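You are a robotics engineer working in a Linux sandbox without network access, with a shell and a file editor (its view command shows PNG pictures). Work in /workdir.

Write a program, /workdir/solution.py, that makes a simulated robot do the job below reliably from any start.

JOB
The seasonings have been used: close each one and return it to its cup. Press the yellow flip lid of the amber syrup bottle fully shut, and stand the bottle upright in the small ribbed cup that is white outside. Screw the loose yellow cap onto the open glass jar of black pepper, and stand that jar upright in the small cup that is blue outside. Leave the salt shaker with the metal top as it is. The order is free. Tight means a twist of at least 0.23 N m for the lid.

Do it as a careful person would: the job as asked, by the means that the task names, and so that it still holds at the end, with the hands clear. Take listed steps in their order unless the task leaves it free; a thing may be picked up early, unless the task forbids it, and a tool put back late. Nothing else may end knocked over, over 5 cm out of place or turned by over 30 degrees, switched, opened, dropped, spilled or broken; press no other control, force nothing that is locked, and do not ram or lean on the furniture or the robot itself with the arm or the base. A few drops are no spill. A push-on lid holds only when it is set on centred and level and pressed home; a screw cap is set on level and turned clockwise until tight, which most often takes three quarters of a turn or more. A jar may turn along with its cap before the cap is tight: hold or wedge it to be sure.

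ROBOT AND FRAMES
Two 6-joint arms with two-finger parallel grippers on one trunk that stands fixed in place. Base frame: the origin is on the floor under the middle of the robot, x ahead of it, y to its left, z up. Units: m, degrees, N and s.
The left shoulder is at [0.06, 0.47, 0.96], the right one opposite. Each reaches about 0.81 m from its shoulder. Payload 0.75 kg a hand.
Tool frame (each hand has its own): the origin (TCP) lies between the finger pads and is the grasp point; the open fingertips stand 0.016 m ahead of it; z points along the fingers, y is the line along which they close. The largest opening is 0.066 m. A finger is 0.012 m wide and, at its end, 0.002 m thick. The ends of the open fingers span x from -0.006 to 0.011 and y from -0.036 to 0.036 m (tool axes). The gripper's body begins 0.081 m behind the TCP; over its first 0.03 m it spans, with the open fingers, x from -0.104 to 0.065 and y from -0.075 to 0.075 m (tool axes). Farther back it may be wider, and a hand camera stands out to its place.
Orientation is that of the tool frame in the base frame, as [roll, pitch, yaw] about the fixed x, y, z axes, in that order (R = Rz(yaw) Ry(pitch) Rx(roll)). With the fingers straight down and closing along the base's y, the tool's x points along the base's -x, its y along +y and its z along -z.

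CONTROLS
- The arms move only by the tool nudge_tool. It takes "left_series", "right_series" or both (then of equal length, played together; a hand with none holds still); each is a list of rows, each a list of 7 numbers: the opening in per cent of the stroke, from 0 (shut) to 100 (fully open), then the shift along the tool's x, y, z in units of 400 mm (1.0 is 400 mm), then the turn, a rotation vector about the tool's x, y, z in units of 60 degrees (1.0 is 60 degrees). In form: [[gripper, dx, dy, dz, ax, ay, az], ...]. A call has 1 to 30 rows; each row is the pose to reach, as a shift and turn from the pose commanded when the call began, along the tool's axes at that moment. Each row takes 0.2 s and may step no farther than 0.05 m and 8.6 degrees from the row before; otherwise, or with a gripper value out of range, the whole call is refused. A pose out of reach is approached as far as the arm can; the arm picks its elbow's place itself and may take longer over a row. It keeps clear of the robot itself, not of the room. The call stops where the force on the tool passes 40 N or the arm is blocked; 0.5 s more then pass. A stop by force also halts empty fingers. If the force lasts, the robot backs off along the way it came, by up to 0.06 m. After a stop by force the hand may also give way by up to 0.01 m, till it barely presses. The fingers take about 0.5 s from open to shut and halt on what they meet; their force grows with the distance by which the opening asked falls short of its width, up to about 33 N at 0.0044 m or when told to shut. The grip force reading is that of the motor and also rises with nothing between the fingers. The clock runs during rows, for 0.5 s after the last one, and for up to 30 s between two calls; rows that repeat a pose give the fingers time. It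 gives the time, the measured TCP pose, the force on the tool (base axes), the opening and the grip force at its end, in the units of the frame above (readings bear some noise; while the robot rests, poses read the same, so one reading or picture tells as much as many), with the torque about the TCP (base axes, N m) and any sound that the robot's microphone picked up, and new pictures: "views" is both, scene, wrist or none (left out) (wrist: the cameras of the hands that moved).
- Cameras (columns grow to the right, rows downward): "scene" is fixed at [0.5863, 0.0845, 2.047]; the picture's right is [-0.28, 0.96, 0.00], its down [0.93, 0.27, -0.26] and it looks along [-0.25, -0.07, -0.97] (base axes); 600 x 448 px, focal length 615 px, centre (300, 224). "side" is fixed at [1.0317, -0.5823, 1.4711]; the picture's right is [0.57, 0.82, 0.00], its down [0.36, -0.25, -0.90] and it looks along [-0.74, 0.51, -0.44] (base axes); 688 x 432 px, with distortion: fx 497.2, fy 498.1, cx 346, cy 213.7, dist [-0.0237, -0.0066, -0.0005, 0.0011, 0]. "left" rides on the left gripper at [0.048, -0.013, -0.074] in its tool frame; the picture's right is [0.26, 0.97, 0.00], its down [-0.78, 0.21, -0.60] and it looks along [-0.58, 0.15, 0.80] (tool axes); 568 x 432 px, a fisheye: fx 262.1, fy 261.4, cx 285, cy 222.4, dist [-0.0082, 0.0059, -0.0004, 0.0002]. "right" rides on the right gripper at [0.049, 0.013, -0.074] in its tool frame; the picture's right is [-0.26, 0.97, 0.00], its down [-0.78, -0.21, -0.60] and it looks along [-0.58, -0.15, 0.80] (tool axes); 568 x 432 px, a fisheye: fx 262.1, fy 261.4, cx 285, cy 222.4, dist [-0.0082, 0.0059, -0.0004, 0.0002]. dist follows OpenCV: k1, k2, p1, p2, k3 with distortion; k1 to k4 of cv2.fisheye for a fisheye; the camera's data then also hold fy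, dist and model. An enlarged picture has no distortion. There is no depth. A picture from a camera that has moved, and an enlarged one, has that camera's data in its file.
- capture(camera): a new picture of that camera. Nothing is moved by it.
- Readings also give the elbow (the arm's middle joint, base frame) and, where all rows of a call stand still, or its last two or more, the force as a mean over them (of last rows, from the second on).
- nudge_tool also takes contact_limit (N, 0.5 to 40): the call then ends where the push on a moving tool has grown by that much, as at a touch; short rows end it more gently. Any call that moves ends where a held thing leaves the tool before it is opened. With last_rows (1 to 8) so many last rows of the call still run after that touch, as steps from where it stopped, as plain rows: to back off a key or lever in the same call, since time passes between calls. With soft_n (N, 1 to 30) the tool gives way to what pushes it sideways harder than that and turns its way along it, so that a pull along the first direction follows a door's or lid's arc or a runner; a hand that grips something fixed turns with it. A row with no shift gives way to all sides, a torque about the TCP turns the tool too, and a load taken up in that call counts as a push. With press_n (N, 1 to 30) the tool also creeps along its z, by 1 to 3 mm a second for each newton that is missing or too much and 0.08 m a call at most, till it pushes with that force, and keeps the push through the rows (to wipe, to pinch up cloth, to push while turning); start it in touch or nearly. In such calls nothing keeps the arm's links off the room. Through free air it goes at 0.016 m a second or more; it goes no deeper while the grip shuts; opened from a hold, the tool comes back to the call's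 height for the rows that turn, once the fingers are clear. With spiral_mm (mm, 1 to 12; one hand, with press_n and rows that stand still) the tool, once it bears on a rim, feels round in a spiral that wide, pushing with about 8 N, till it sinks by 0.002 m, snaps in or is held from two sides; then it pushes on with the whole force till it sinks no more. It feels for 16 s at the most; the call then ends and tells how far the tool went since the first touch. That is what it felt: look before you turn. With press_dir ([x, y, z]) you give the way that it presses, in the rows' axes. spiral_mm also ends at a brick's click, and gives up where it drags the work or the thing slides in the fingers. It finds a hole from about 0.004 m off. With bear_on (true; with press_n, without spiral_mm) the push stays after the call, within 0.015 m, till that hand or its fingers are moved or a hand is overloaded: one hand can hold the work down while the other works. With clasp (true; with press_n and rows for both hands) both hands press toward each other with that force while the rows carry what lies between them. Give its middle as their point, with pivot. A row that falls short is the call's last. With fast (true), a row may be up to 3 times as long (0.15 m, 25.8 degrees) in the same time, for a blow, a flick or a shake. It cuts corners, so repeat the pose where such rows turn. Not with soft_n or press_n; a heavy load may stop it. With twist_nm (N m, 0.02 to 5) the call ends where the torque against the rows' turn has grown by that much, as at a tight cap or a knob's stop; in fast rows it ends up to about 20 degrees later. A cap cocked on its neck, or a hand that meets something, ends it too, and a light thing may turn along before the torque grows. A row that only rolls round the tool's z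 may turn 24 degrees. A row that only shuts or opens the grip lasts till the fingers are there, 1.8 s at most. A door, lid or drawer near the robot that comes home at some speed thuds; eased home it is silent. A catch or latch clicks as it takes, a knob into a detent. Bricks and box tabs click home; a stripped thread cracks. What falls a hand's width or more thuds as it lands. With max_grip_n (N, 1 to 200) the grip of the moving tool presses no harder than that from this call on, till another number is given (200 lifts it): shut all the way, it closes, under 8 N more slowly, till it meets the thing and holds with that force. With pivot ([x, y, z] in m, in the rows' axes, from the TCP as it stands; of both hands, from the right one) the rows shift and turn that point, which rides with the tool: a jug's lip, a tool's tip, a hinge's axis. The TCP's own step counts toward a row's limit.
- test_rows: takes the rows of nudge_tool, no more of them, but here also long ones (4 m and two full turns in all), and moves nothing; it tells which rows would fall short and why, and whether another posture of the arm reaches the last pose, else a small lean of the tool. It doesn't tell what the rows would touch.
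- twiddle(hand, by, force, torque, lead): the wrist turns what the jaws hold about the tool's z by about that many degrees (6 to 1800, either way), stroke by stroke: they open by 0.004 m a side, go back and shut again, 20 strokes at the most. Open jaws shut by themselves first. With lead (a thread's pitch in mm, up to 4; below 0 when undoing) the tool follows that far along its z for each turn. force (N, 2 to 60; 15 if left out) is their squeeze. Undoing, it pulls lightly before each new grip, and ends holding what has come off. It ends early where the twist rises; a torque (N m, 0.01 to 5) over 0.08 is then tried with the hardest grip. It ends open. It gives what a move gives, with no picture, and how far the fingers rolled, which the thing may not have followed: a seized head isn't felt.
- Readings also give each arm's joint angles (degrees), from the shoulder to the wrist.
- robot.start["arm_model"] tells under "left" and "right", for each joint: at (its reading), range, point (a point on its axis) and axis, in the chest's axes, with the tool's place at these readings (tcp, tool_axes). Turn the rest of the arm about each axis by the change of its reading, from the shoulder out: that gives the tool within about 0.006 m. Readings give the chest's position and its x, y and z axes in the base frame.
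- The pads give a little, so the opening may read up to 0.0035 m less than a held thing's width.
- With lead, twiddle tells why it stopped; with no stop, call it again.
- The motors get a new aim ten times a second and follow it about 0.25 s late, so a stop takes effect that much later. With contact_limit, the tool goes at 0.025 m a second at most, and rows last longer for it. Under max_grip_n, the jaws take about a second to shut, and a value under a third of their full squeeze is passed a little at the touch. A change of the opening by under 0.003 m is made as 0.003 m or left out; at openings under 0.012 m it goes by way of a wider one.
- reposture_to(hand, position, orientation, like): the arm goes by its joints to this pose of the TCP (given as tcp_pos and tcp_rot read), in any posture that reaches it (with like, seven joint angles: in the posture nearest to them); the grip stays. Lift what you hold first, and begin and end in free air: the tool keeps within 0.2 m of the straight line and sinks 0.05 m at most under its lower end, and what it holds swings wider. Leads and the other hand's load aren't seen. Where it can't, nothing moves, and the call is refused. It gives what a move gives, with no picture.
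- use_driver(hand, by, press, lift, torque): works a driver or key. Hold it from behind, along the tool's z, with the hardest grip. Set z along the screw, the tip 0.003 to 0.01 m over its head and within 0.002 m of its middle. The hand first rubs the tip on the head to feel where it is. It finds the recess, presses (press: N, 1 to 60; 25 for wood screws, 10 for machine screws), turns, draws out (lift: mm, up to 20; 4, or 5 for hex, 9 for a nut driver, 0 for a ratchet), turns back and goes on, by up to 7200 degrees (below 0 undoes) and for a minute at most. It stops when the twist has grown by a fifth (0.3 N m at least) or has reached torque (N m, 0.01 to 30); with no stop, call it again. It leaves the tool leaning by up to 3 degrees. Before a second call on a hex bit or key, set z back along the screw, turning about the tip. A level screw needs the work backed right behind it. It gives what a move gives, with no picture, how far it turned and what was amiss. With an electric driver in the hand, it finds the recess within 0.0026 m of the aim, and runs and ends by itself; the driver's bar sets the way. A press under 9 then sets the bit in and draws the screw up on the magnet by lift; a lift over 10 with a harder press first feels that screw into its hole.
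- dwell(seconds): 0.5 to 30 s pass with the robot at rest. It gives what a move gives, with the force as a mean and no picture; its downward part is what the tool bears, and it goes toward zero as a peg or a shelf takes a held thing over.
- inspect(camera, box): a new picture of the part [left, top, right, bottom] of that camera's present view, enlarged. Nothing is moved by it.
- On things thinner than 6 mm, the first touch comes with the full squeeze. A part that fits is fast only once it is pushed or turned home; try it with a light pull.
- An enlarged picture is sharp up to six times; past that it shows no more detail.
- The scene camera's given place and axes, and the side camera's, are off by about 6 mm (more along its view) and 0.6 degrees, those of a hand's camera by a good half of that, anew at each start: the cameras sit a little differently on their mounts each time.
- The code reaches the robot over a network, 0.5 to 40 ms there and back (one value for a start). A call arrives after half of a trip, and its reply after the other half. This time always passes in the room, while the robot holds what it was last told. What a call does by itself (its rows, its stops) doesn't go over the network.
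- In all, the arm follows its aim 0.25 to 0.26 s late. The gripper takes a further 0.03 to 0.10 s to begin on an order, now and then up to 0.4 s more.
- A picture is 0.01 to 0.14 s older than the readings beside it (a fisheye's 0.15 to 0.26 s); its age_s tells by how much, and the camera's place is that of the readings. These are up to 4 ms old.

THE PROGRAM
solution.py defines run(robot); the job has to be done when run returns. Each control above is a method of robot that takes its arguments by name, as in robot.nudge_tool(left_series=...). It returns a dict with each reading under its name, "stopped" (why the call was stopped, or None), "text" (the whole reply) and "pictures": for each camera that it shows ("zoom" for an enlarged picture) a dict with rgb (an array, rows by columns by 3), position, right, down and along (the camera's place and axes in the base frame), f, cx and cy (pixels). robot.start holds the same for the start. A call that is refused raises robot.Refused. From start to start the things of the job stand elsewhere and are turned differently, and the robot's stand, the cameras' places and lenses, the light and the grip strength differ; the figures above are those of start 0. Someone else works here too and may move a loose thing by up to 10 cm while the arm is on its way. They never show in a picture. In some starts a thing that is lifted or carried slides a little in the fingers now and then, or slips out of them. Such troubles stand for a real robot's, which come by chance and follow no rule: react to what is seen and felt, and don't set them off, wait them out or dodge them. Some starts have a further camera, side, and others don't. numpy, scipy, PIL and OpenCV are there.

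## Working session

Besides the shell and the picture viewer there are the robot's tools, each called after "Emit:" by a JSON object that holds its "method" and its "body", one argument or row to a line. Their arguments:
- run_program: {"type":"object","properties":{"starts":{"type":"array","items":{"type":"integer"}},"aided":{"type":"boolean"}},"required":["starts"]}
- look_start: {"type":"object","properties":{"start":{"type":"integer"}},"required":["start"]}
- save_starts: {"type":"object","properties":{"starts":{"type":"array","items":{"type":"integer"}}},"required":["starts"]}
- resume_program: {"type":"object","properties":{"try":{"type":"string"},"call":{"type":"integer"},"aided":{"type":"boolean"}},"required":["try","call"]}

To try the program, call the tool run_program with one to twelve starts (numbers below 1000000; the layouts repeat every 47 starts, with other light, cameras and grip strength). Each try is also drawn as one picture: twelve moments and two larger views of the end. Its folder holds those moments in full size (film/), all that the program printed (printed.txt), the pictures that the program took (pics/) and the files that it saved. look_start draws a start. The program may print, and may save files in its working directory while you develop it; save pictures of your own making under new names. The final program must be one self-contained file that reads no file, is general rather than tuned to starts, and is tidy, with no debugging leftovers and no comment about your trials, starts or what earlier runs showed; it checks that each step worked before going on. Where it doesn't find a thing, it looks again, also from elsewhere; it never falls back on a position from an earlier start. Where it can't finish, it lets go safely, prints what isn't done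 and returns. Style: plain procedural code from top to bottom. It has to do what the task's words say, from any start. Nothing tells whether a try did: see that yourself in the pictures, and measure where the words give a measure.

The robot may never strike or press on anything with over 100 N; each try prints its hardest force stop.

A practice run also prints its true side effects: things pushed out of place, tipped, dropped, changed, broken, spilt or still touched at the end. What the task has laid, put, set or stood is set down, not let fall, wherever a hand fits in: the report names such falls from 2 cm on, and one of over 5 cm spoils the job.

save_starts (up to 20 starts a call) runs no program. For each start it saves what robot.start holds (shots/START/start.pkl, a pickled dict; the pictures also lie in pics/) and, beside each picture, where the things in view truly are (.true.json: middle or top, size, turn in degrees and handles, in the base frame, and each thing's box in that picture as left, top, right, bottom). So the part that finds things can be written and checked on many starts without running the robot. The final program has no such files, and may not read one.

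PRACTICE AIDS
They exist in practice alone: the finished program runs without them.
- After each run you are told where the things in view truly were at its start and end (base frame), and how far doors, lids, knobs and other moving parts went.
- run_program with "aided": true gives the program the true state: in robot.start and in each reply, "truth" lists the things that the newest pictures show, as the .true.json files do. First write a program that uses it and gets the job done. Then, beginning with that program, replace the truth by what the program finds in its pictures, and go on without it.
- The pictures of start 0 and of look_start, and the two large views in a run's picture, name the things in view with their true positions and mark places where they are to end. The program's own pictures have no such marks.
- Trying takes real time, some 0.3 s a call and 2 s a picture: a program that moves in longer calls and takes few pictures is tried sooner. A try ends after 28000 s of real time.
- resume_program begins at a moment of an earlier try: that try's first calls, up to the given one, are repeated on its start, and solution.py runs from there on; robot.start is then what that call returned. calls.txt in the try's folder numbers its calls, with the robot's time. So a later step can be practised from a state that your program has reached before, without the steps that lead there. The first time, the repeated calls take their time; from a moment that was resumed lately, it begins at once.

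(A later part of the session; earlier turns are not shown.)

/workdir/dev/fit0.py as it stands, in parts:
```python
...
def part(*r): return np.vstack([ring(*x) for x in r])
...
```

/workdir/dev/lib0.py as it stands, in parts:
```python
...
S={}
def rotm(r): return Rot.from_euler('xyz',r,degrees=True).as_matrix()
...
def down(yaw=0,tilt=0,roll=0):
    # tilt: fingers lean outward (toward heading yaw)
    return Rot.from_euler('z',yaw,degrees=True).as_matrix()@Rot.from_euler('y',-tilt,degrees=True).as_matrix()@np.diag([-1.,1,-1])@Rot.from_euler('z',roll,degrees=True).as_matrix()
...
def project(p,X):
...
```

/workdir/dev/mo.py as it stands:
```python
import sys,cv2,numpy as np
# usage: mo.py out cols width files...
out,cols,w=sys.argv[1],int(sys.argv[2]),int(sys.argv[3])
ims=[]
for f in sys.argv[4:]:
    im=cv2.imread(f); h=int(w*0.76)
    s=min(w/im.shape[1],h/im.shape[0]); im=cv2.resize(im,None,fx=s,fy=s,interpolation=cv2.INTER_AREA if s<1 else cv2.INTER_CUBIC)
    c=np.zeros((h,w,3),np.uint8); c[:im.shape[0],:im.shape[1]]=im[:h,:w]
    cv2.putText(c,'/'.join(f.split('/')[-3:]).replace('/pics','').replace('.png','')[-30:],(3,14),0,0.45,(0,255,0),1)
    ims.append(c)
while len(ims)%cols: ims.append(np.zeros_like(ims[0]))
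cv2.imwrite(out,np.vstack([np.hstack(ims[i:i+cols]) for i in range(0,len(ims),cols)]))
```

```bash
cd /workdir; cat > dev/kin0.py <<'E'
import sys,pickle,numpy as np
sys.path.insert(0,'/workdir/dev')
from lib0 import Rot,rotm
from scipy.optimize import least_squares
np.set_printoptions(precision=1,suppress=True,linewidth=200)
def rx(a): c,s=np.cos(a),np.sin(a); return np.array([[1,0,0],[0,c,-s],[0,s,c]])
def ry(a): c,s=np.cos(a),np.sin(a); return np.array([[c,0,s],[0,1,0],[-s,0,c]])
def rz(a): c,s=np.cos(a),np.sin(a); return np.array([[c,-s,0],[s,c,0],[0,0,1]])
def fk(hand,q):
    s=1 if hand=='left' else -1
    p=np.array([0.06,0.47*s,0.96]); R=rz(-s*q[0]); O=[p];AX=[R[:,2]*-s]
    R=R@ry(q[1]); O.append(p); AX.append(R[:,1]); p=p+R@[0.06,0,0.3]
    R=R@ry(q[2]); O.append(p); AX.append(R[:,1]); p=p+R@[0,0,0.3]
    R=R@rz(-s*q[3]); O.append(p); AX.append(R[:,2]*-s)
    R=R@ry(q[4]); O.append(p); AX.append(R[:,1])
    R=R@rz(-s*q[5]); O.append(p); AX.append(R[:,2]*-s)
    return p+R@[0,0,0.2],R,np.array(O),np.array(AX)
if __name__=='__main__':
  res=pickle.load(open('dev/poses.pkl','rb'))
  for r in res[:3]+res[17:21]+res[34:36]:
    q=np.radians(np.delete(r[6],2)); p,R,_,_=fk(r[1],q)
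    print((p-r[7])*1000,Rot.from_matrix(R@rotm(r[8]).T).as_rotvec(degrees=True))
  for mode in ('off','off+tool','off+base','off+base+sag'):
   print(mode)
   for run in sorted({r[0] for r in res}):
    for hand in('left','right'):
        D=[r for r in res if r[0]==run and r[1]==hand and r[5]>0.55]
        def f(x,raw=False):
            out=[]
            for r in D:
                q=np.radians(np.delete(r[6],2)); p0,R0,O,AX=fk(hand,q)
                tq=np.array([np.cross(p0-0.1*R0[:,2]-o,[0,0,-1])@a for o,a in zip(O,AX)])
                p,R,_,_=fk(hand,q+x[:6]+tq*np.array([0,x[18],x[19],x[20],x[20],0]))
                dR=Rot.from_rotvec(x[15:18]).as_matrix()@R@R0.T; 
                c=r[9]['position']; cp=r[7]+(p-p0)+x[12:15]+dR@(c-r[7]+R0@x[6:9])
                Rc=dR@Rot.from_rotvec(R0@x[9:12]).as_matrix()
                e=np.r_[(Rot.from_matrix(Rc)*Rot.from_rotvec(r[3][:3]).inv()).as_rotvec(),cp-c-r[3][3:]]
                out.append(e if raw else e/(r[4]+np.r_[[0.002]*3,[0.0005]*3]))
            if raw: return np.array(out)
            sg=np.r_[[0.1]*6,[0.02 if 'tool' in mode else 0.003]*3,[0.05 if 'tool' in mode else 0.006]*3,[0.03 if 'base' in mode else 1e-5]*3,[1e-5]*3,[0.2 if 'sag' in mode else 1e-5]*3]
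            return np.r_[np.concatenate(out),x/sg]
        s=least_squares(f,np.zeros(21),loss='soft_l1',x_scale=0.01); x=s.x; e=f(x,True)
        print(run[-3:],hand,'cost %.0f'%s.cost,len(D),'dq',np.degrees(x[:6]),'cam',x[6:9]*1000,np.degrees(x[9:12]),'base',x[12:15]*1000,'sag',np.degrees(x[18:]),'med',np.degrees(np.median(abs(e[:,:3]),0)),np.median(abs(e[:,3:]),0)*1000)
E
time python3 dev/kin0.py
```

```text
[ 0.6  0.1 -0.6] [ 0.1  0.1 -0. ]
[ 0.2 -0.5 -0.5] [ 0.1  0.1 -0.1]
[ 0.2 -0.3  0. ] [ 0.  -0.  -0.1]
[ 0.5 -0.4 -0.5] [0.1 0.1 0. ]
[ 0.9  0.2 -0.6] [ 0.  0. -0.]
[ 0.4 -0.1  0.1] [-0.  -0.   0.1]
[ 0.1 -0.  -0.9] [-0.1  0.1 -0. ]
[ 0.1  0.7 -0.1] [-0.  -0.1  0.1]
[0.4 0.4 0. ] [-0. -0. -0.]
off
rt0 left cost 70 18 dq [ 0.6  0.  -0.1 -1.6  0.1  0.7] cam [-2.9  0.2  1.1] [ 0.3  0.3 -0. ] base [ 0. -0.  0.] sag [-0.  0.  0.] med [0.2 0.5 0.1] [1.6 1.1 1.6]
rt0 right cost 87 13 dq [ 0.  -1.4  1.6  1.1 -2.1  5.7] cam [2.6 0.7 0.4] [ 0.  -0.3  0. ] base [-0. -0. -0.] sag [ 0. -0.  0.] med [0.4 0.4 0.1] [1.9 3.4 2.5]
t37 left cost 65 19 dq [ 0.8 -0.2  0.1 -1.4 -0.8  3. ] cam [ 0.8  0.5 -2.4] [-0.1 -0.  -0. ] base [-0. -0. -0.] sag [-0. -0.  0.] med [0.3 0.4 0.1] [1.6 2.  0.8]
t37 right cost 98 16 dq [-1.2  0.9 -0.7  2.5  2.  -2.5] cam [ 1.4 -5.  -6.4] [-0.3 -0.2  0. ] base [ 0. -0. -0.] sag [ 0.  0. -0.] med [0.3 0.3 0.2] [1.5 1.9 1.5]
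rt5 left cost 55 18 dq [ 1.8 -1.1  1.  -3.  -2.5 -0.8] cam [-0.5  2.1  1.4] [-0.1 -0.2 -0. ] base [-0. -0. -0.] sag [ 0. -0.  0.] med [0.3 0.4 0.2] [1.3 1.3 2.3]
rt5 right cost 76 16 dq [-2.5 -0.5  0.1  6.2  0.8 -2.3] cam [-3.9 -1.   1.5] [-0.5 -0.3  0. ] base [ 0. -0. -0.] sag [ 0. -0. -0.] med [0.3 0.2 0.2] [1.4 0.8 0.9]
off+tool
rt0 left cost 69 18 dq [ 0.6 -0.  -0.1 -1.6  0.1  0.4] cam [-3.1 -0.1  1.2] [ 0.4  0.4 -0.3] base [ 0. -0.  0.] sag [-0.  0.  0.] med [0.2 0.5 0.1] [1.7 1.1 1.7]
rt0 right cost 86 13 dq [ 0.  -1.4  1.5  1.1 -2.1  4.7] cam [2.4 1.6 0.3] [ 0.  -0.4  1. ] base [-0. -0. -0.] sag [ 0. -0.  0.] med [0.4 0.4 0.1] [1.8 3.4 2.6]
t37 left cost 65 19 dq [ 0.8 -0.2  0.1 -1.4 -0.8  2.4] cam [ 0.7  0.1 -2.5] [-0.1 -0.  -0.6] base [-0. -0. -0.] sag [-0. -0.  0.] med [0.3 0.4 0.1] [1.6 2.  0.8]
t37 right cost 95 16 dq [-1.2  0.9 -0.8  2.5  2.  -2.2] cam [ 1.6 -5.6 -6.7] [-0.3 -0.3 -0.3] base [ 0. -0. -0.] sag [ 0.  0. -0.] med [0.3 0.2 0.2] [1.6 1.8 1.6]
rt5 left cost 54 18 dq [ 1.8 -1.2  1.  -3.1 -2.4 -0.6] cam [-0.6  2.5  1.6] [-0.1 -0.3  0.1] base [-0. -0. -0.] sag [ 0. -0.  0.] med [0.3 0.4 0.2] [1.3 1.3 2.2]
rt5 right cost 74 16 dq [-2.5 -0.5  0.2  6.1  0.8 -2.2] cam [-4.  -1.2  1.6] [-0.5 -0.4 -0.1] base [ 0. -0. -0.] sag [ 0. -0. -0.] med [0.3 0.2 0.2] [1.4 0.8 0.9]
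off+base
rt0 left cost 68 18 dq [ 0.5 -0.7  0.8 -1.6 -0.1  0.6] cam [-2.8  0.4  1.8] [ 0.4  0.3 -0. ] base [ 1.6 -3.3 -0.1] sag [-0.  0.  0.] med [0.2 0.5 0.1] [1.4 1.  1.6]
rt0 right cost 67 13 dq [-0.4  0.5 -0.6  1.2 -2.1  5.3] cam [ 1.7 -0.9 -2. ] [-0.2 -0.2  0. ] base [-10.8  -3.1   0.2] sag [0. 0. 0.] med [0.3 0.2 0.2] [0.3 1.5 1. ]
t37 left cost 58 19 dq [ 0.4  0.3 -0.6 -1.4 -0.7  2.6] cam [ 0.4  1.6 -3.8] [ 0.  0. -0.] base [-5.2 -1.7 -1.3] sag [-0.  0. -0.] med [0.3 0.3 0.1] [1.2 1.3 0.8]
t37 right cost 86 16 dq [-0.9 -0.3 -0.   2.5  2.4 -2.2] cam [ 1.5 -2.  -6.3] [-0.2 -0.1  0. ] base [ 7.9 -0.2 -4.9] sag [ 0. -0. -0.] med [0.2 0.3 0.2] [0.8 1.6 1.2]
rt5 left cost 43 18 dq [ 1.3 -0.1 -0.3 -3.  -2.5 -1.2] cam [-1.   3.6 -1.1] [ 0.1 -0.2 -0. ] base [-7.8 -0.2 -1.8] sag [ 0. -0.  0.] med [0.1 0.3 0.1] [0.8 0.9 1.3]
rt5 right cost 62 16 dq [-1.9  0.  -1.2  6.2  1.6 -1.7] cam [-4.1 -0.6 -0.4] [-0.3 -0.3 -0. ] base [ 1.5 -4.9 -5.3] sag [-0. -0. -0.] med [0.1 0.1 0.1] [1.  0.6 0.5]
off+base+sag
rt0 left cost 66 18 dq [ 0.6 -0.6  0.7 -1.6 -0.2  0.7] cam [-2.8  0.5  2.7] [ 0.4  0.2 -0. ] base [ 1.7 -2.9  1.2] sag [-0.3  0.4  4.2] med [0.2 0.4 0.1] [1.4 1.  1.6]
rt0 right cost 67 13 dq [-0.4  0.3 -1.2  1.2 -2.1  5.3] cam [ 1.7 -0.9 -1.7] [-0.2 -0.2  0. ] base [-11.2  -3.2   0.5] sag [0.8 1.8 0.4] med [0.3 0.3 0.2] [0.3 1.6 0.9]
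t37 left cost 57 19 dq [ 0.4  0.8 -0.8 -1.4 -0.7  2.6] cam [ 0.4  1.7 -4. ] [ 0.  0. -0.] base [-5.4 -1.5 -1.6] sag [-1.1  0.4 -1.3] med [0.2 0.3 0.1] [1.3 1.4 0.9]
t37 right cost 85 16 dq [-0.9 -0.5 -0.6  2.5  2.6 -2.3] cam [ 1.4 -2.  -7.2] [-0.2 -0.1  0. ] base [ 7.4 -0.2 -6. ] sag [ 0.6  1.2 -4.4] med [0.2 0.2 0.2] [0.7 1.6 1.3]
rt5 left cost 43 18 dq [ 1.3 -0.3  0.4 -3.  -2.6 -1.2] cam [-0.8  3.5 -0.9] [ 0.1 -0.2 -0. ] base [-7.5 -0.8 -1.5] sag [ 0.3 -1.5  1.2] med [0.1 0.3 0.1] [0.9 0.9 1.3]
rt5 right cost 61 16 dq [-1.9  0.2 -1.3  6.1  1.7 -1.7] cam [-4.1 -0.7 -0.7] [-0.3 -0.3 -0. ] base [ 1.4 -4.9 -5.9] sag [-0.3  0.1 -1.9] med [0.1 0.2 0.1] [1.  0.5 0.5]
real	0m27.381s
user	0m27.551s
sys	0m0.008s
```

```bash
cd /workdir; cat > dev/expo.py <<'E'
import pickle,sys,numpy as np,cv2
sys.path.insert(0,'dev')
from lib0 import project
g=np.array([[x,y,0.915] for x in np.linspace(0.42,0.62,12) for y in np.linspace(-0.55,0.55,50)])
rows=[]
for s in range(60):
    st=pickle.load(open(f'shots/{s}/start.pkl','rb'))
    for c,p in st['pictures'].items():
        uv=np.int32(project(p,g)); h,w,_=p['rgb'].shape
        ok=(uv[:,0]>=0)&(uv[:,0]<w)&(uv[:,1]>=0)&(uv[:,1]<h)
        px=p['rgb'][uv[ok,1],uv[ok,0]].astype(float); px=px[px.mean(1)>np.percentile(px.mean(1),60)]
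        rows.append((c,s,np.median(px,0),(px.min(1)>250).mean()))
for c in('scene','side','left','right'):
    R=sorted([r for r in rows if r[0]==c],key=lambda r:r[2].mean())
    print(c,'dark',[(r[1],r[2].astype(int).tolist()) for r in R[:3]],'bright',[(r[1],r[2].astype(int).tolist(),round(float(r[3]),1)) for r in R[-7:]])
    R.sort(key=lambda r:r[2][0]/r[2][2]); print('  cast',[(r[1],r[2].astype(int).tolist()) for r in R[:2]+R[-2:]])
E
python3 dev/expo.py; python3 - <<'E'
import pickle,numpy as np,cv2
ims=[]
for s in range(12,60):
    st=pickle.load(open(f'/workdir/shots/{s}/start.pkl','rb'))
    im=cv2.resize(st['pictures']['scene']['rgb'][:,:,::-1].copy(),(250,187),interpolation=cv2.INTER_AREA); cv2.putText(im,str(s),(5,18),0,0.6,(0,255,0),2); ims.append(im)
cv2.imwrite('/workdir/dev/a.png',np.vstack([np.hstack(ims[i:i+8]) for i in range(0,48,8)]))
E
```

```text
scene dark [(42, [172, 175, 178]), (40, [186, 195, 195]), (47, [193, 199, 196])] bright [(15, [249, 249, 247], 0.4), (44, [253, 252, 247], 0.4), (33, [255, 253, 245], 0.3), (37, [251, 252, 251], 0.4), (7, [251, 255, 255], 0.5), (28, [253, 254, 254], 0.6), (43, [254, 255, 255], 0.8)]
  cast [(57, [202, 221, 225]), (4, [222, 233, 240]), (31, [238, 219, 196]), (6, [-9223372036854775808, -9223372036854775808, -9223372036854775808])]
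side dark [(56, [187, 188, 184]), (33, [192, 191, 185]), (48, [201, 206, 199])] bright [(53, [254, 248, 233], 0.0), (45, [241, 246, 252], 0.1), (49, [246, 249, 244], 0.2), (8, [251, 250, 251], 0.5), (20, [253, 254, 254], 0.5), (17, [254, 254, 254], 0.7), (51, [255, 255, 254], 1.0)]
  cast [(43, [196, 216, 232]), (0, [204, 221, 233]), (6, [254, 240, 220]), (22, [253, 236, 218])]
left dark [(56, [185, 184, 178]), (21, [194, 192, 188]), (42, [193, 190, 191])] bright [(57, [240, 249, 252], 0.3), (54, [252, 249, 241], 0.1), (37, [252, 254, 242], 0.1), (55, [254, 254, 253], 0.6), (29, [252, 255, 255], 0.6), (14, [253, 255, 255], 0.6), (47, [255, 255, 255], 1.0)]
  cast [(8, [220, 255, 255]), (43, [225, 240, 254]), (30, [231, 219, 202]), (51, [245, 227, 213])]
right dark [(27, [176, 177, 172]), (22, [188, 189, 183]), (19, [199, 198, 188])] bright [(9, [254, 253, 247], 0.3), (53, [255, 255, 246], 0.2), (43, [250, 253, 254], 0.4), (14, [255, 255, 254], 0.8), (37, [255, 255, 254], 0.9), (11, [255, 255, 255], 0.9), (24, [255, 255, 255], 1.0)]
  cast [(29, [224, 242, 248]), (1, [197, 208, 215]), (46, [246, 232, 216]), (2, [218, 202, 181])]
numpy/_core/fromnumeric.py:3860: RuntimeWarning: Mean of empty slice.
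  return _methods._mean(a, axis=axis, dtype=dtype,
numpy/_core/_methods.py:136: RuntimeWarning: invalid value encountered in divide
  ret = um.true_divide(
/workdir/dev/expo.py:12: RuntimeWarning: Mean of empty slice.
  rows.append((c,s,np.median(px,0),(px.min(1)>250).mean()))
numpy/_core/_methods.py:144: RuntimeWarning: invalid value encountered in scalar divide
  ret = ret.dtype.type(ret / rcount)
/workdir/dev/expo.py:16: RuntimeWarning: invalid value encountered in cast
  R.sort(key=lambda r:r[2][0]/r[2][2]); print('  cast',[(r[1],r[2].astype(int).tolist()) for r in R[:2]+R[-2:]])
```

View /workdir/dev/a.png

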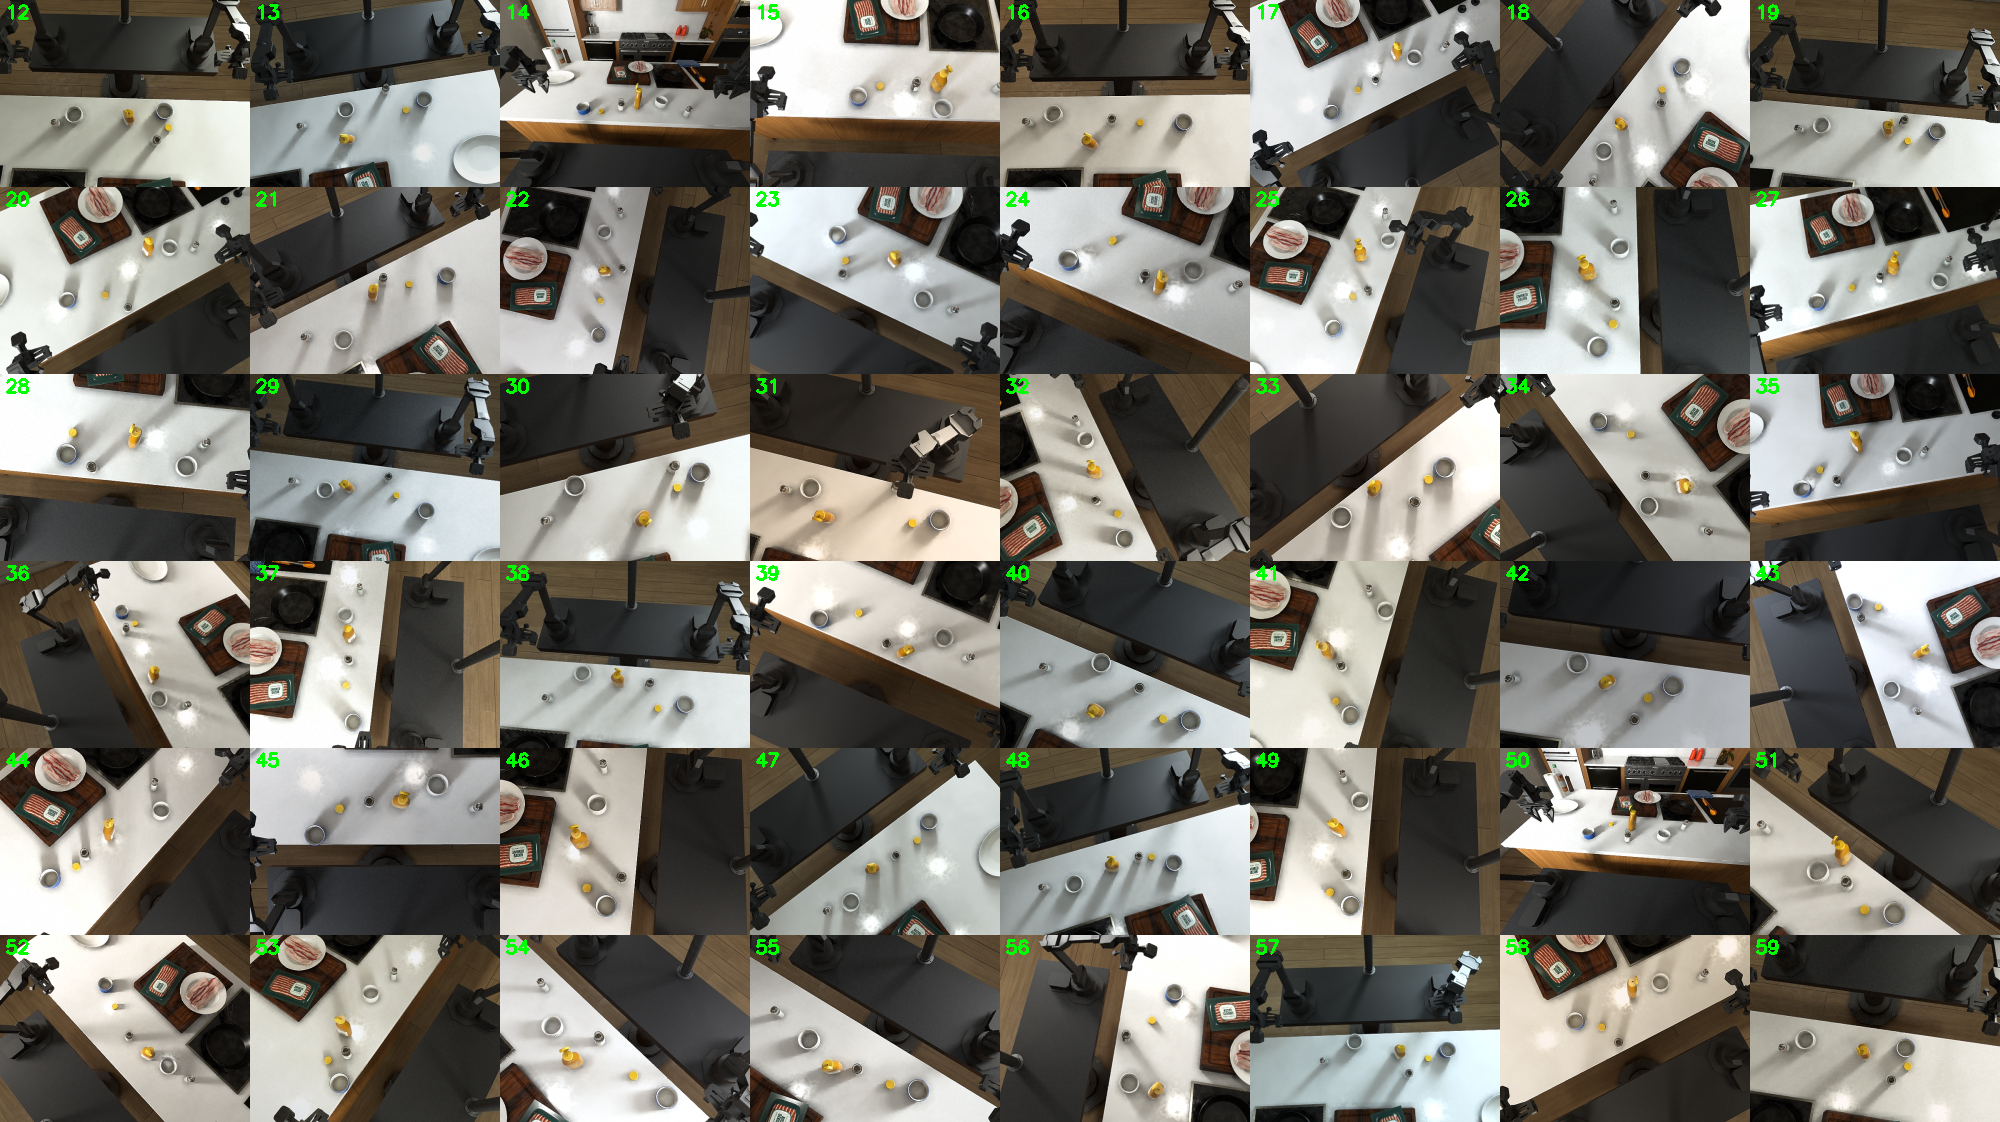

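```bash
cd /workdir; cat > dev/lib1.py <<'E'
import numpy as np, pickle, os, time
from scipy.spatial.transform import Rotation as Rot
from lib0 import project,truth,rotm,down
LOG=[]; S={}
SIDE={'left':1,'right':-1}
def rx(a): c,s=np.cos(a),np.sin(a); return np.array([[1,0,0],[0,c,-s],[0,s,c]])
def ry(a): c,s=np.cos(a),np.sin(a); return np.array([[c,0,s],[0,1,0],[-s,0,c]])
def rz(a): c,s=np.cos(a),np.sin(a); return np.array([[c,-s,0],[s,c,0],[0,0,1]])
def fk(h,q):
    R1=rz(q[0]); R=R1@ry(q[1]+q[2])
    p=np.array([0.06,0.47*SIDE[h],0.96])+R1@ry(q[1])@[0.06,0,0.3]+R@[0,0,0.3]
    R=R@rz(q[3])@ry(q[4])@rz(q[5])
    return p+0.2*R[:,2],R
def ik(h,p,R,near=None):
    w=p-0.2*R[:,2]-[0.06,0.47*SIDE[h],0.96]; L=np.hypot(.06,.3); d=np.linalg.norm(w)
    c=(d*d-L*L-.09)/(.6*L)
    if abs(c)>1: return None
    e=np.arccos(c); a=np.arctan2(np.hypot(w[0],w[1]),w[2])-np.arctan2(.3*np.sin(e),L+.3*c); o=np.arctan2(.06,.3)
    q=[np.arctan2(w[1],w[0]),a-o,e+o]
    M=(rz(q[0])@ry(q[1]+q[2])).T@R
    near=np.zeros(6) if near is None else near
    a4=np.arctan2(M[1,2],M[0,2]); a4=near[3]+(a4-near[3]+np.pi/2)%np.pi-np.pi/2
    N=rz(a4).T@M; a5=np.arctan2(N[0,2],N[2,2]); a6=np.arctan2(N[1,0],N[1,1])
    return np.array(q+[a4,a5,near[5]+(a6-near[5]+np.pi)%(2*np.pi)-np.pi])
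def joints(h,r=None):
    r=r or S['r']; s=SIDE[h]
    return np.radians(np.delete(r[h+'_joint angles'],2))*[-s,1,1,-s,1,-s]
def read(h,r=None):
    r=r or S['r']
    return np.array(r[h+'_tcp_pos']),rotm(r[h+'_tcp_rot'])
def note(tag,r):
    if 'left_tcp_pos' in r: S['r']=r
    r['cmd']={h:S['cmd'][h] for h in SIDE}
    LOG.append((tag,r))
    return r
def init(robot):
    S['robot']=robot; S['grip']={'left':100,'right':100}; S['r']=robot.start
    S['cmd']={h:read(h) for h in SIDE}
    note('start',robot.start)
def send(h,poses,tag='move',grip=None,**kw):
    """poses: absolute commanded poses"""
    if grip is not None: S['grip'][h]=grip
    for i in range(0,len(poses),30):
        p0,R0=S['cmd'][h]; part=poses[i:i+30]
        rows=[[float(x) for x in (S['grip'][h],*(R0.T@(p-p0)/0.4),*(Rot.from_matrix(R0.T@R).as_rotvec(degrees=True)/60))] for p,R in part]
        r=S['robot'].nudge_tool(**{h+'_series':rows},**(kw if i+30>=len(poses) else {k:v for k,v in kw.items() if k!='views'}))
        S['cmd'][h]=part[-1]
        note(tag,r)
        if r['stopped']: print('STOP',tag,r['stopped']); break
    return r
def line(a,b,step=0.03,astep=7):
    w=Rot.from_matrix(a[1].T@b[1]).as_rotvec()
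    n=int(max(1,np.ceil(np.linalg.norm(b[0]-a[0])/step),np.ceil(np.degrees(np.linalg.norm(w))/astep)))
    return [(a[0]+(b[0]-a[0])*k/n,a[1]@Rot.from_rotvec(w*k/n).as_matrix()) for k in range(1,n+1)]
def cmd(h,p,R,tag='move',step=0.03,hold=0,**kw):
    L=line(S['cmd'][h],(np.array(p,float),R),step)
    return send(h,L+[L[-1]]*hold,tag,**kw)
def cap(c,tag='cap'): return note(tag,S['robot'].capture(camera=c))
def zoom(c,box,tag='zoom'): return note(tag,S['robot'].inspect(camera=c,box=[int(b) for b in box]))
def save(name='log.pkl'): pickle.dump(LOG,open(name,'wb'))
E
cat > solution.py <<'E'
import sys,os
sys.path.insert(0,'/workdir/dev')
def run(robot):
    from lib1 import np,init,cmd,cap,zoom,save,down,truth,project,S
    init(robot)
    cap('scene'); zoom('scene',[200,200,400,400])
    for h,sg in (('left',1),('right',-1)):
        p=np.array([0.45,sg*0.47,1.09]); R=down(0,0)
        for g in (100,75,50,25,0,100):
            cmd(h,p,R,'fing',grip=g,hold=3,views='wrist')
    h='left'; p=np.array([0.42,0.22,1.08]); R=down(-35,0)
    cmd(h,p,R)
    for ax in (R[:,2],R[:,0],R[:,1]):
        for k in list(range(1,7))+list(range(5,-7,-1))+list(range(-5,1)):
            cmd(h,p+ax*k*0.003,R,'step')
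    for k in range(3): cmd(h,p,R,'rest',hold=9)
    cap('scene')
    save()
E
```

```text
(no output)
```

Emit:
{"method": "run_program", "body": {
  "starts": [0,6,24,47],
  "aided": true
}}

```text
start 0: the program ran to its end; ended at 82 s after 91 calls; force stops 0; side effects: none; picture: runs/007_start0/film.png
truly, at the start (base frame, m): cane syrup bottle flip lid middle [0.46, -0.044, 1.102], turned to 80.0 degrees (shut 0.0, open 150.0); cane syrup bottle middle [0.477, -0.052, 0.998], turned 65.0 degrees; fat dish top [0.543, -0.241, 0.923], turned -4.0 degrees; spice jar middle [0.496, 0.088, 0.965], turned -179.0 degrees; ramekin top [0.46, 0.344, 0.923], turned -90.0 degrees; ramekin middle [0.46, 0.344, 0.938], turned -90.0 degrees; salt shaker middle [0.5, -0.356, 0.959], turned -90.0 degrees; lid middle [0.5, 0.234, 0.924], turned -90.0 degrees; drippings dish middle [0.543, -0.241, 0.938], turned -4.0 degrees
truly, at the end (base frame, m): cane syrup bottle flip lid middle [0.46, -0.044, 1.102], turned to 80.0 degrees (shut 0.0, open 150.0); cane syrup bottle middle [0.477, -0.052, 0.998], turned 65.0 degrees; fat dish top [0.543, -0.241, 0.923], turned -4.0 degrees; spice jar middle [0.496, 0.088, 0.965], turned -179.0 degrees; ramekin top [0.46, 0.344, 0.923], turned -90.0 degrees; lid middle [0.5, 0.234, 0.924], turned -90.0 degrees; salt shaker middle [0.5, -0.356, 0.959], turned -90.0 degrees; ramekin middle [0.46, 0.344, 0.938], turned -90.0 degrees; drippings dish middle [0.543, -0.241, 0.938], turned -4.0 degrees
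truly, parts that move: cane syrup bottle flip lid turns from 0 (shut) to 150 (open) degrees: 80 at the start, 80 to 80 on the way, 80 at the end

start 6: the program ran to its end; ended at 82 s after 91 calls; force stops 0; side effects: none; picture: runs/007_start6/film.png
truly, at the start (base frame, m): cane syrup bottle flip lid middle [0.521, 0.083, 1.102], turned to 80.0 degrees (shut 0.0, open 150.0); cane syrup bottle middle [0.524, 0.064, 0.998], turned 10.0 degrees; fat dish top [0.539, -0.187, 0.923], turned 23.0 degrees; spice jar middle [0.44, 0.156, 0.965], turned -131.0 degrees; ramekin top [0.381, 0.287, 0.923], turned -86.0 degrees; ramekin middle [0.381, 0.287, 0.938], turned -86.0 degrees; salt shaker middle [0.5, -0.358, 0.959], turned -90.0 degrees; lid middle [0.5, 0.232, 0.924], turned -90.0 degrees; drippings dish middle [0.539, -0.187, 0.938], turned 23.0 degrees
truly, at the end (base frame, m): cane syrup bottle flip lid middle [0.521, 0.083, 1.102], turned to 80.0 degrees (shut 0.0, open 150.0); cane syrup bottle middle [0.524, 0.064, 0.998], turned 10.0 degrees; fat dish top [0.539, -0.187, 0.923], turned 23.0 degrees; spice jar middle [0.44, 0.156, 0.965], turned -131.0 degrees; ramekin top [0.381, 0.287, 0.923], turned -86.0 degrees; ramekin middle [0.381, 0.287, 0.938], turned -86.0 degrees; lid middle [0.5, 0.232, 0.924], turned -90.0 degrees; salt shaker middle [0.5, -0.358, 0.959], turned -90.0 degrees; drippings dish middle [0.539, -0.187, 0.938], turned 23.0 degrees
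truly, parts that move: cane syrup bottle flip lid turns from 0 (shut) to 150 (open) degrees: 80 at the start, 80 to 80 on the way, 80 at the end

start 24: the program ran to its end; ended at 81 s after 91 calls; force stops 0; side effects: none; picture: runs/007_start24/film.png
truly, at the start (base frame, m): cane syrup bottle flip lid middle [0.479, -0.022, 1.102], turned to 80.0 degrees (shut 0.0, open 150.0); cane syrup bottle middle [0.483, -0.041, 0.998], turned 12.0 degrees; fat dish top [0.609, -0.157, 0.923], turned -105.0 degrees; spice jar middle [0.494, 0.033, 0.965], turned 137.0 degrees; ramekin top [0.435, 0.381, 0.923], turned 140.0 degrees; ramekin middle [0.435, 0.381, 0.938], turned 140.0 degrees; salt shaker middle [0.611, -0.35, 0.959], turned -90.0 degrees
truly, at the end (base frame, m): cane syrup bottle flip lid middle [0.479, -0.022, 1.102], turned to 80.0 degrees (shut 0.0, open 150.0); cane syrup bottle middle [0.483, -0.041, 0.998], turned 12.0 degrees; fat dish top [0.609, -0.157, 0.923], turned -105.0 degrees; spice jar middle [0.494, 0.033, 0.965], turned 137.0 degrees; ramekin top [0.435, 0.381, 0.923], turned 140.0 degrees; ramekin middle [0.435, 0.381, 0.938], turned 140.0 degrees; lid middle [0.611, 0.24, 0.924], turned -90.0 degrees; salt shaker middle [0.611, -0.35, 0.959], turned -90.0 degrees; drippings dish middle [0.609, -0.157, 0.938], turned -105.0 degrees; disposer button middle [0.678, -0.792, 0.933], slid to -0.0 (shut 0.0, open 0.006)
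truly, parts that move: cane syrup bottle flip lid turns from 0 (shut) to 150 (open) degrees: 80 at the start, 80 to 80 on the way, 80 at the end; disposer button slides from 0 (shut) to 6 (open) mm: -0 at the start, -0 to -0 on the way, -0 at the end

start 47: the program ran to its end; ended at 86 s after 91 calls; force stops 0; side effects: none; picture: runs/007_start47/film.png
truly, at the start (base frame, m): cane syrup bottle flip lid middle [0.46, -0.044, 1.102], turned to 80.0 degrees (shut 0.0, open 150.0); cane syrup bottle middle [0.477, -0.052, 0.998], turned 65.0 degrees; fat dish top [0.543, -0.241, 0.923], turned -4.0 degrees; spice jar middle [0.496, 0.088, 0.965], turned -179.0 degrees; ramekin top [0.46, 0.344, 0.923], turned -90.0 degrees; ramekin middle [0.46, 0.344, 0.938], turned -90.0 degrees; salt shaker middle [0.5, -0.356, 0.959], turned -90.0 degrees; lid middle [0.5, 0.234, 0.924], turned -90.0 degrees; drippings dish middle [0.543, -0.241, 0.938], turned -4.0 degrees
truly, at the end (base frame, m): cane syrup bottle flip lid middle [0.46, -0.044, 1.102], turned to 80.0 degrees (shut 0.0, open 150.0); cane syrup bottle middle [0.477, -0.052, 0.998], turned 65.0 degrees; fat dish top [0.543, -0.241, 0.923], turned -4.0 degrees; spice jar middle [0.496, 0.088, 0.965], turned -179.0 degrees; ramekin top [0.46, 0.344, 0.923], turned -90.0 degrees; lid middle [0.5, 0.234, 0.924], turned -90.0 degrees; salt shaker middle [0.5, -0.356, 0.959], turned -90.0 degrees; ramekin middle [0.46, 0.344, 0.938], turned -90.0 degrees; drippings dish middle [0.543, -0.241, 0.938], turned -4.0 degrees
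truly, parts that move: cane syrup bottle flip lid turns from 0 (shut) to 150 (open) degrees: 80 at the start, 80 to 80 on the way, 80 at the end
```

```bash
cd /workdir; cat > dev/hy.py <<'E'
import sys,pickle
sys.path.insert(0,'dev')
from lib1 import *
np.set_printoptions(precision=1,suppress=True,linewidth=200)
L=pickle.load(open('runs/007_start0/log.pkl','rb'))
p0=np.array([0.42,0.22,1.08]); R0=down(-35,0)
for t,r in L:
    if t in('step','rest'):
        c=r['cmd']['left']; m=read('left',r); qc=ik('left',*c); qm=ik('left',*m)
        print(t[0],(R0.T@(c[0]-p0)*1000),(R0.T@(m[0]-p0)*1000),np.degrees(qc-qm).round(1),np.round(R0.T@r['left_ft_force']))
E
python3 dev/hy.py | awk 'NR<=48 || NR>72 || NR%3==0'; python3 dev/mo.py dev/a.png 4 480 runs/007_start6/pics/001_scene.png runs/007_start6/pics/002_zoom.png $(ls runs/007_start6/pics/*scene.png | tail -1) $(ls runs/007_start6/pics/*left.png | sed -n 2p) $(ls runs/007_start24/pics/*right.png | sed -n '2p;4p') $(ls runs/007_start47/pics/*left.png | sed -n '2p;6p')
```

```text
s [0. 0. 3.] [-0.3  1.5  2.6] [-0.1 -0.2  0.4 -0.3 -0.4  0.1] [ 3.  1. -2.]
s [0. 0. 6.] [-1.   1.3  5.3] [-0.  -0.3  0.6 -0.3 -0.4  0.1] [-5.  1. -8.]
s [0. 0. 9.] [-1.4  1.3  8.2] [-0.  -0.5  0.9 -0.3 -0.6  0.1] [-5.  1. -7.]
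s [ 0.  0. 12.] [-1.4  1.3 13.1] [-0.  -0.6  0.7 -0.3 -0.5  0. ] [-7.  0. -7.]
s [ 0.  0. 15.] [-1.8  1.  15.5] [ 0.  -0.6  0.8 -0.3 -0.5  0.1] [-6.  1. -8.]
s [ 0.  0. 18.] [-1.7  1.3 19.1] [-0.  -0.7  0.8 -0.3 -0.5  0. ] [-8.  1. -8.]
s [ 0.  0. 15.] [-1.2  1.2 19.2] [-0.  -0.6  0.  -0.3  0.   0. ] [8. 1. 5.]
s [ 0.  0. 12.] [-0.2  1.1 17.6] [-0.  -0.5 -0.3 -0.3  0.   0.1] [14. -1. 10.]
s [0. 0. 9.] [ 0.2  1.1 14. ] [-0.  -0.5 -0.2 -0.3 -0.2  0.1] [15.  1.  9.]
s [0. 0. 6.] [0.1 0.9 9.9] [ 0.  -0.4 -0.2 -0.3 -0.1  0.1] [16.  1.  9.]
s [0. 0. 3.] [0.2 1.  6.7] [ 0.  -0.3 -0.3 -0.3 -0.   0.1] [16.  0. 10.]
s [0. 0. 0.] [0.8 1.1 2.1] [-0.  -0.1 -0.2 -0.3 -0.2  0. ] [17.  0. 10.]
s [ 0.  0. -3.] [ 1.  1. -1.] [ 0.  -0.  -0.4 -0.3 -0.   0. ] [18.  0. 11.]
s [ 0.  0. -6.] [ 1.1  0.9 -4. ] [ 0.   0.  -0.4 -0.3  0.   0.1] [20.  0. 11.]
s [ 0.  0. -9.] [ 1.6  1.1 -7.4] [-0.   0.1 -0.5 -0.3 -0.   0. ] [20.  1. 12.]
s [  0.   0. -12.] [  1.2   1.2 -10.2] [-0.   0.1 -0.5 -0.3  0.1  0. ] [20.  1. 10.]
s [  0.   0. -15.] [  1.7   0.9 -13.4] [ 0.   0.2 -0.7 -0.3  0.1  0.1] [21.  0. 12.]
s [  0.   0. -18.] [  0.9   1.  -16.2] [ 0.   0.1 -0.5 -0.3  0.1  0. ] [21.  0. 12.]
s [  0.   0. -15.] [  0.3   0.9 -16.1] [ 0.  -0.2  0.5 -0.3 -0.5  0. ] [-3.  1. -6.]
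s [  0.   0. -12.] [ -0.4   0.6 -12. ] [ 0.1 -0.3  0.4 -0.3 -0.3  0.1] [-7.  1. -7.]
s [ 0.  0. -9.] [-0.6  0.8 -8.6] [ 0.  -0.4  0.5 -0.3 -0.4  0.1] [-8.  0. -7.]
s [ 0.  0. -6.] [-1.2  0.7 -5. ] [ 0.  -0.6  0.7 -0.3 -0.5  0.1] [-8. -0. -8.]
s [ 0.  0. -3.] [-1.5  0.7 -1.9] [ 0.  -0.7  0.8 -0.3 -0.6  0.1] [-10.   0.  -8.]
s [0. 0. 0.] [-2.   0.6  1.4] [ 0.1 -0.8  1.  -0.3 -0.6  0.1] [-8.  0. -7.]
s [3. 0. 0.] [-0.6  0.5  6.6] [ 0.1 -1.6  1.  -0.3 -0.7  0.1] [-16.  -1.  -8.]
s [6. 0. 0.] [ 1.2  0.5 13.5] [ 0.1 -2.2  0.7 -0.3 -0.4  0.1] [-22.  -0.  -8.]
s [ 9. -0.  0.] [ 4.3  0.7 13. ] [ 0.1 -2.2  0.7 -0.3 -0.5  0.1] [-24.   0.  -8.]
s [12.  0.  0.] [ 7.1  0.6 12.5] [ 0.1 -2.3  0.9 -0.3 -0.6  0.1] [-22.  -1.  -8.]
s [15. -0.  0.] [10.4  0.7 12.6] [ 0.1 -2.2  0.7 -0.3 -0.5  0. ] [-23.  -0.  -9.]
s [18.  0.  0.] [13.7  0.8 12.2] [ 0.  -2.1  0.7 -0.3 -0.5 -0. ] [-21.   1.  -9.]
s [15. -0.  0.] [13.7  0.8 11.6] [ 0.  -1.3 -0.3 -0.3 -0.1 -0. ] [5. 0. 9.]
s [12.  0.  0.] [12.   0.6  7.8] [ 0.1 -0.7 -0.5 -0.3  0.   0. ] [11.  1.  8.]
s [ 9. -0.  0.] [10.7  0.4  3.9] [ 0.1 -0.  -0.7 -0.4  0.   0.1] [15.  1. 10.]
s [6. 0. 0.] [7.7 0.4 1.7] [ 0.1  0.2 -0.6 -0.4  0.1  0.1] [20.  0. 10.]
s [3. 0. 0.] [4.8 0.4 1.1] [ 0.1  0.2 -0.5 -0.4  0.   0.1] [20. -1. 10.]
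s [0. 0. 0.] [1.7 0.5 1.8] [ 0.1  0.1 -0.6 -0.4  0.   0. ] [20.  1. 10.]
s [-3. -0.  0.] [-1.5  0.5  2.1] [ 0.1  0.2 -0.7 -0.4  0.2  0.1] [20.  1. 10.]
s [-6. -0.  0.] [-4.8  0.3  2.7] [ 0.1  0.1 -0.6 -0.4  0.2  0.1] [21.  0. 11.]
s [-9.  0.  0.] [-8.4  0.4  1.7] [ 0.1 -0.  -0.3 -0.4  0.   0.1] [21.  0. 10.]
s [-12.  -0.   0.] [-11.1   0.2   1.6] [ 0.2  0.  -0.4 -0.4  0.   0.1] [21. -0. 11.]
s [-15.   0.   0.] [-14.1   0.4   1. ] [ 0.1 -0.1 -0.1 -0.4 -0.2  0. ] [21.  1. 11.]
s [-18.  -0.   0.] [-16.6   0.3   1.5] [ 0.1  0.1 -0.4 -0.4 -0.1  0.1] [22.  1. 12.]
s [-15.   0.   0.] [-16.8   0.3   1.5] [ 0.1 -0.7  0.8 -0.4 -0.5  0.1] [-5.  0. -5.]
s [-12.  -0.   0.] [-15.3   0.3   7.9] [ 0.1 -1.5  0.7 -0.4 -0.5  0.1] [-15.   0.  -8.]
s [-9.  0.  0.] [-13.3   0.2  14.5] [ 0.1 -2.1  0.4 -0.4 -0.3  0.1] [-24.   1.  -8.]
s [-6. -0.  0.] [-10.8   0.4  15. ] [ 0.1 -2.3  0.6 -0.4 -0.4  0.1] [-24.  -0.  -8.]
s [-3. -0.  0.] [-7.7  0.3 14.5] [ 0.1 -2.2  0.5 -0.4 -0.3  0.1] [-23.  -0.  -9.]
s [0. 0. 0.] [-5.1  0.3 14.6] [ 0.2 -2.4  0.7 -0.4 -0.4  0.1] [-24.   1.  -9.]
s [0. 9. 0.] [-4.2  6.4 13.5] [ 0.5 -2.1  0.5 -0.3 -0.4  0.3] [-21.  -0.  -7.]
s [ 0. 18.  0.] [-3.6 17.  13.4] [ 0.3 -1.9  0.2 -0.4 -0.2  0.2] [-12.  -1.  -3.]
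s [0. 9. 0.] [-3.7 10.5 12.7] [-0.  -2.   0.5 -0.4 -0.4 -0.1] [-4.  1.  4.]
s [0. 0. 0.] [-3.9  1.6 12.6] [-0.1 -1.9  0.4 -0.3 -0.3 -0.2] [-15.   1.  -4.]
s [-0. -9.  0.] [-3.3 -7.9 12.2] [ 0.  -1.8  0.3 -0.4 -0.3 -0. ] [-19.  -0.  -7.]
s [ -0. -18.   0.] [ -3.3 -16.7  11.9] [-0.  -1.8  0.4 -0.3 -0.4 -0.1] [-16.   0.  -5.]
s [-0. -9.  0.] [ -3.3 -10.9  11.7] [ 0.4 -1.7  0.3 -0.4 -0.3  0.2] [-11.  -1.  -2.]
s [0. 0. 0.] [-3.3 -1.7 11.5] [ 0.4 -1.7  0.3 -0.4 -0.3  0.3] [-3. -0.  2.]
r [0. 0. 0.] [-3.2 -1.2 11. ] [ 0.3 -1.6  0.3 -0.4 -0.3  0.3] [-7. -1. -0.]
r [0. 0. 0.] [-2.8 -1.1 10.7] [ 0.3 -1.6  0.3 -0.4 -0.3  0.3] [-6. -1.  0.]
r [0. 0. 0.] [-2.8 -1.  10.4] [ 0.3 -1.6  0.3 -0.4 -0.3  0.2] [-7.  0. -1.]
```

View /workdir/dev/a.png

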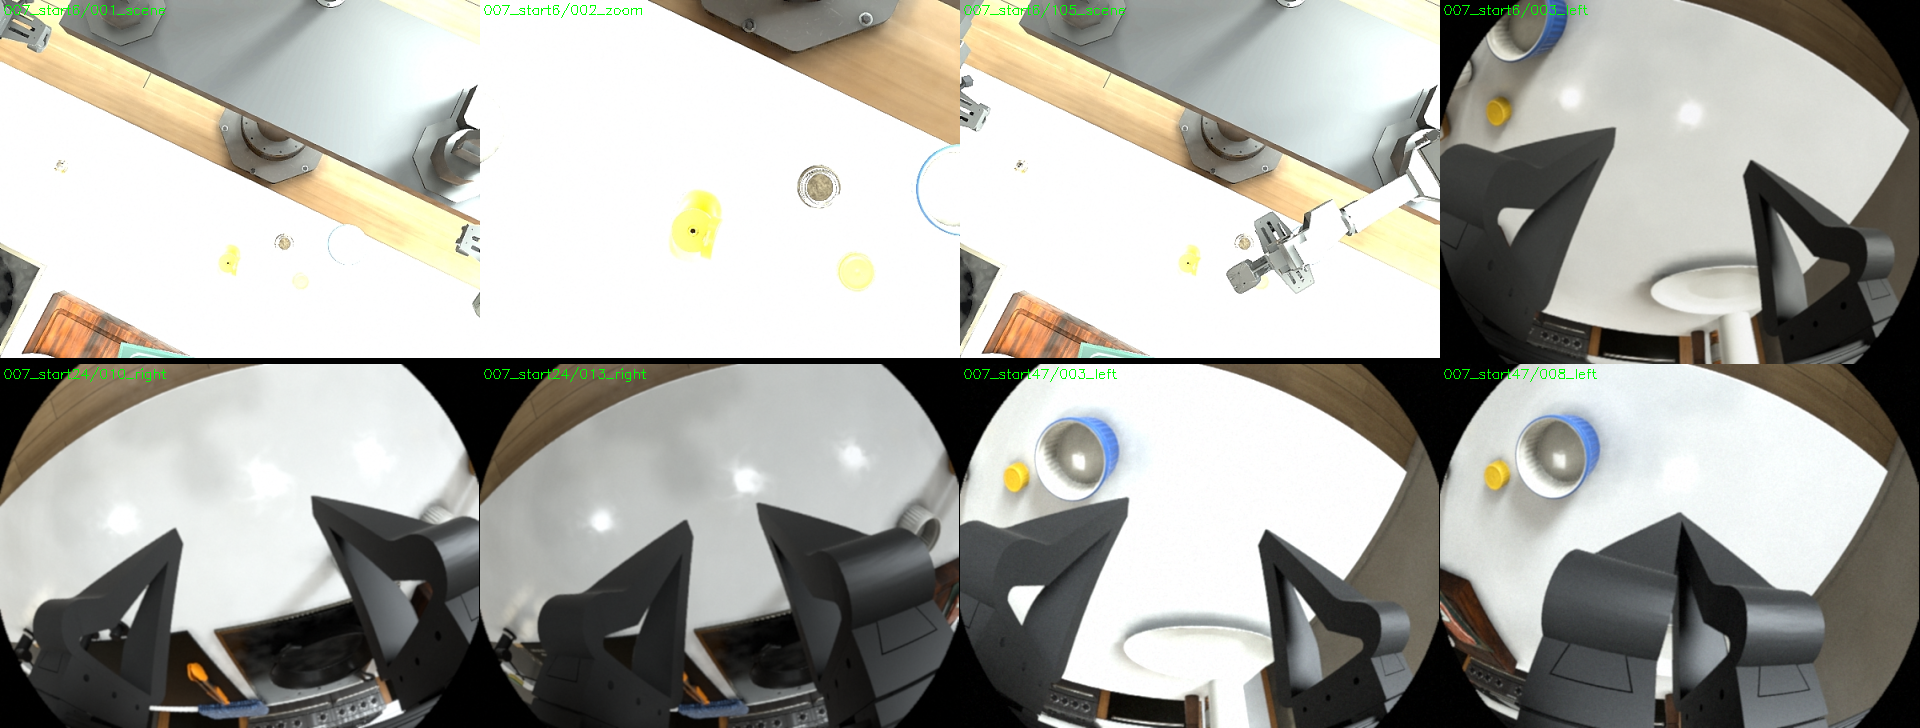

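```bash
cd /workdir; cat > dev/fv.py <<'E'
import sys,pickle,cv2
sys.path.insert(0,'dev')
from lib1 import *
L=pickle.load(open('runs/007_start6/log.pkl','rb'))
V=[r for t,r in L if t=='fing' and 'left' in r['pictures']]
ims=[]
for r in (V[0],V[2],V[4]):
    p=r['pictures']['left']; P,R=read('left',r); w=r['left_gripper_width']
    im=cv2.resize((np.clip(p['rgb'][120:330,120:470,::-1]/255.,0,1)**0.6*255).astype(np.uint8),None,fx=2.6,fy=2.6,interpolation=cv2.INTER_CUBIC)
    for s in(-1,1):
        for x,z in((-.006,.016),(.006,.016),(-.006,0),(.011,0),(0,0)):
            u=(project(p,P+R@[x,s*w/2,z])[0]-[120,120]+.5)*2.6-.5
            cv2.circle(im,tuple(np.int32(u)),3,(0,0,255) if z else (0,255,0),-1)
    ims.append(im); print(w)
ims.append(cv2.resize(cv2.imread('shots/10/pics/000_side.png')[0:190,300:617],(910,546),interpolation=cv2.INTER_CUBIC))
cv2.imwrite('dev/a.png',np.vstack([np.hstack(ims[:2]),np.hstack(ims[2:])]))
for s in (0,6,24,47):
    L=pickle.load(open(f'runs/007_start{s}/log.pkl','rb'))
    d=np.array([np.degrees(ik('left',*r['cmd']['left'])-ik('left',*read('left',r))) for t,r in L if t=='step'])
    print(s,np.percentile(d,3,axis=0).round(2),np.percentile(d,97,axis=0).round(2))
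E
python3 dev/fv.py
```

```text
0.066
0.033
0.0
0 [-0.07 -2.27 -0.68 -0.41 -0.63 -0.18] [ 0.44  0.21  0.91 -0.3   0.14  0.34]
6 [-0.11 -2.06 -0.68 -0.48 -0.47  0.02] [ 0.43  0.28  0.75 -0.4   0.39  0.53]
24 [-0.16 -2.21 -0.56 -0.25 -0.56 -0.32] [ 0.37  0.2   0.84 -0.1   0.18  0.25]
47 [-0.07 -2.39 -0.29 -0.38 -0.75 -0.11] [ 0.37  0.    1.08 -0.3  -0.11  0.31]
```

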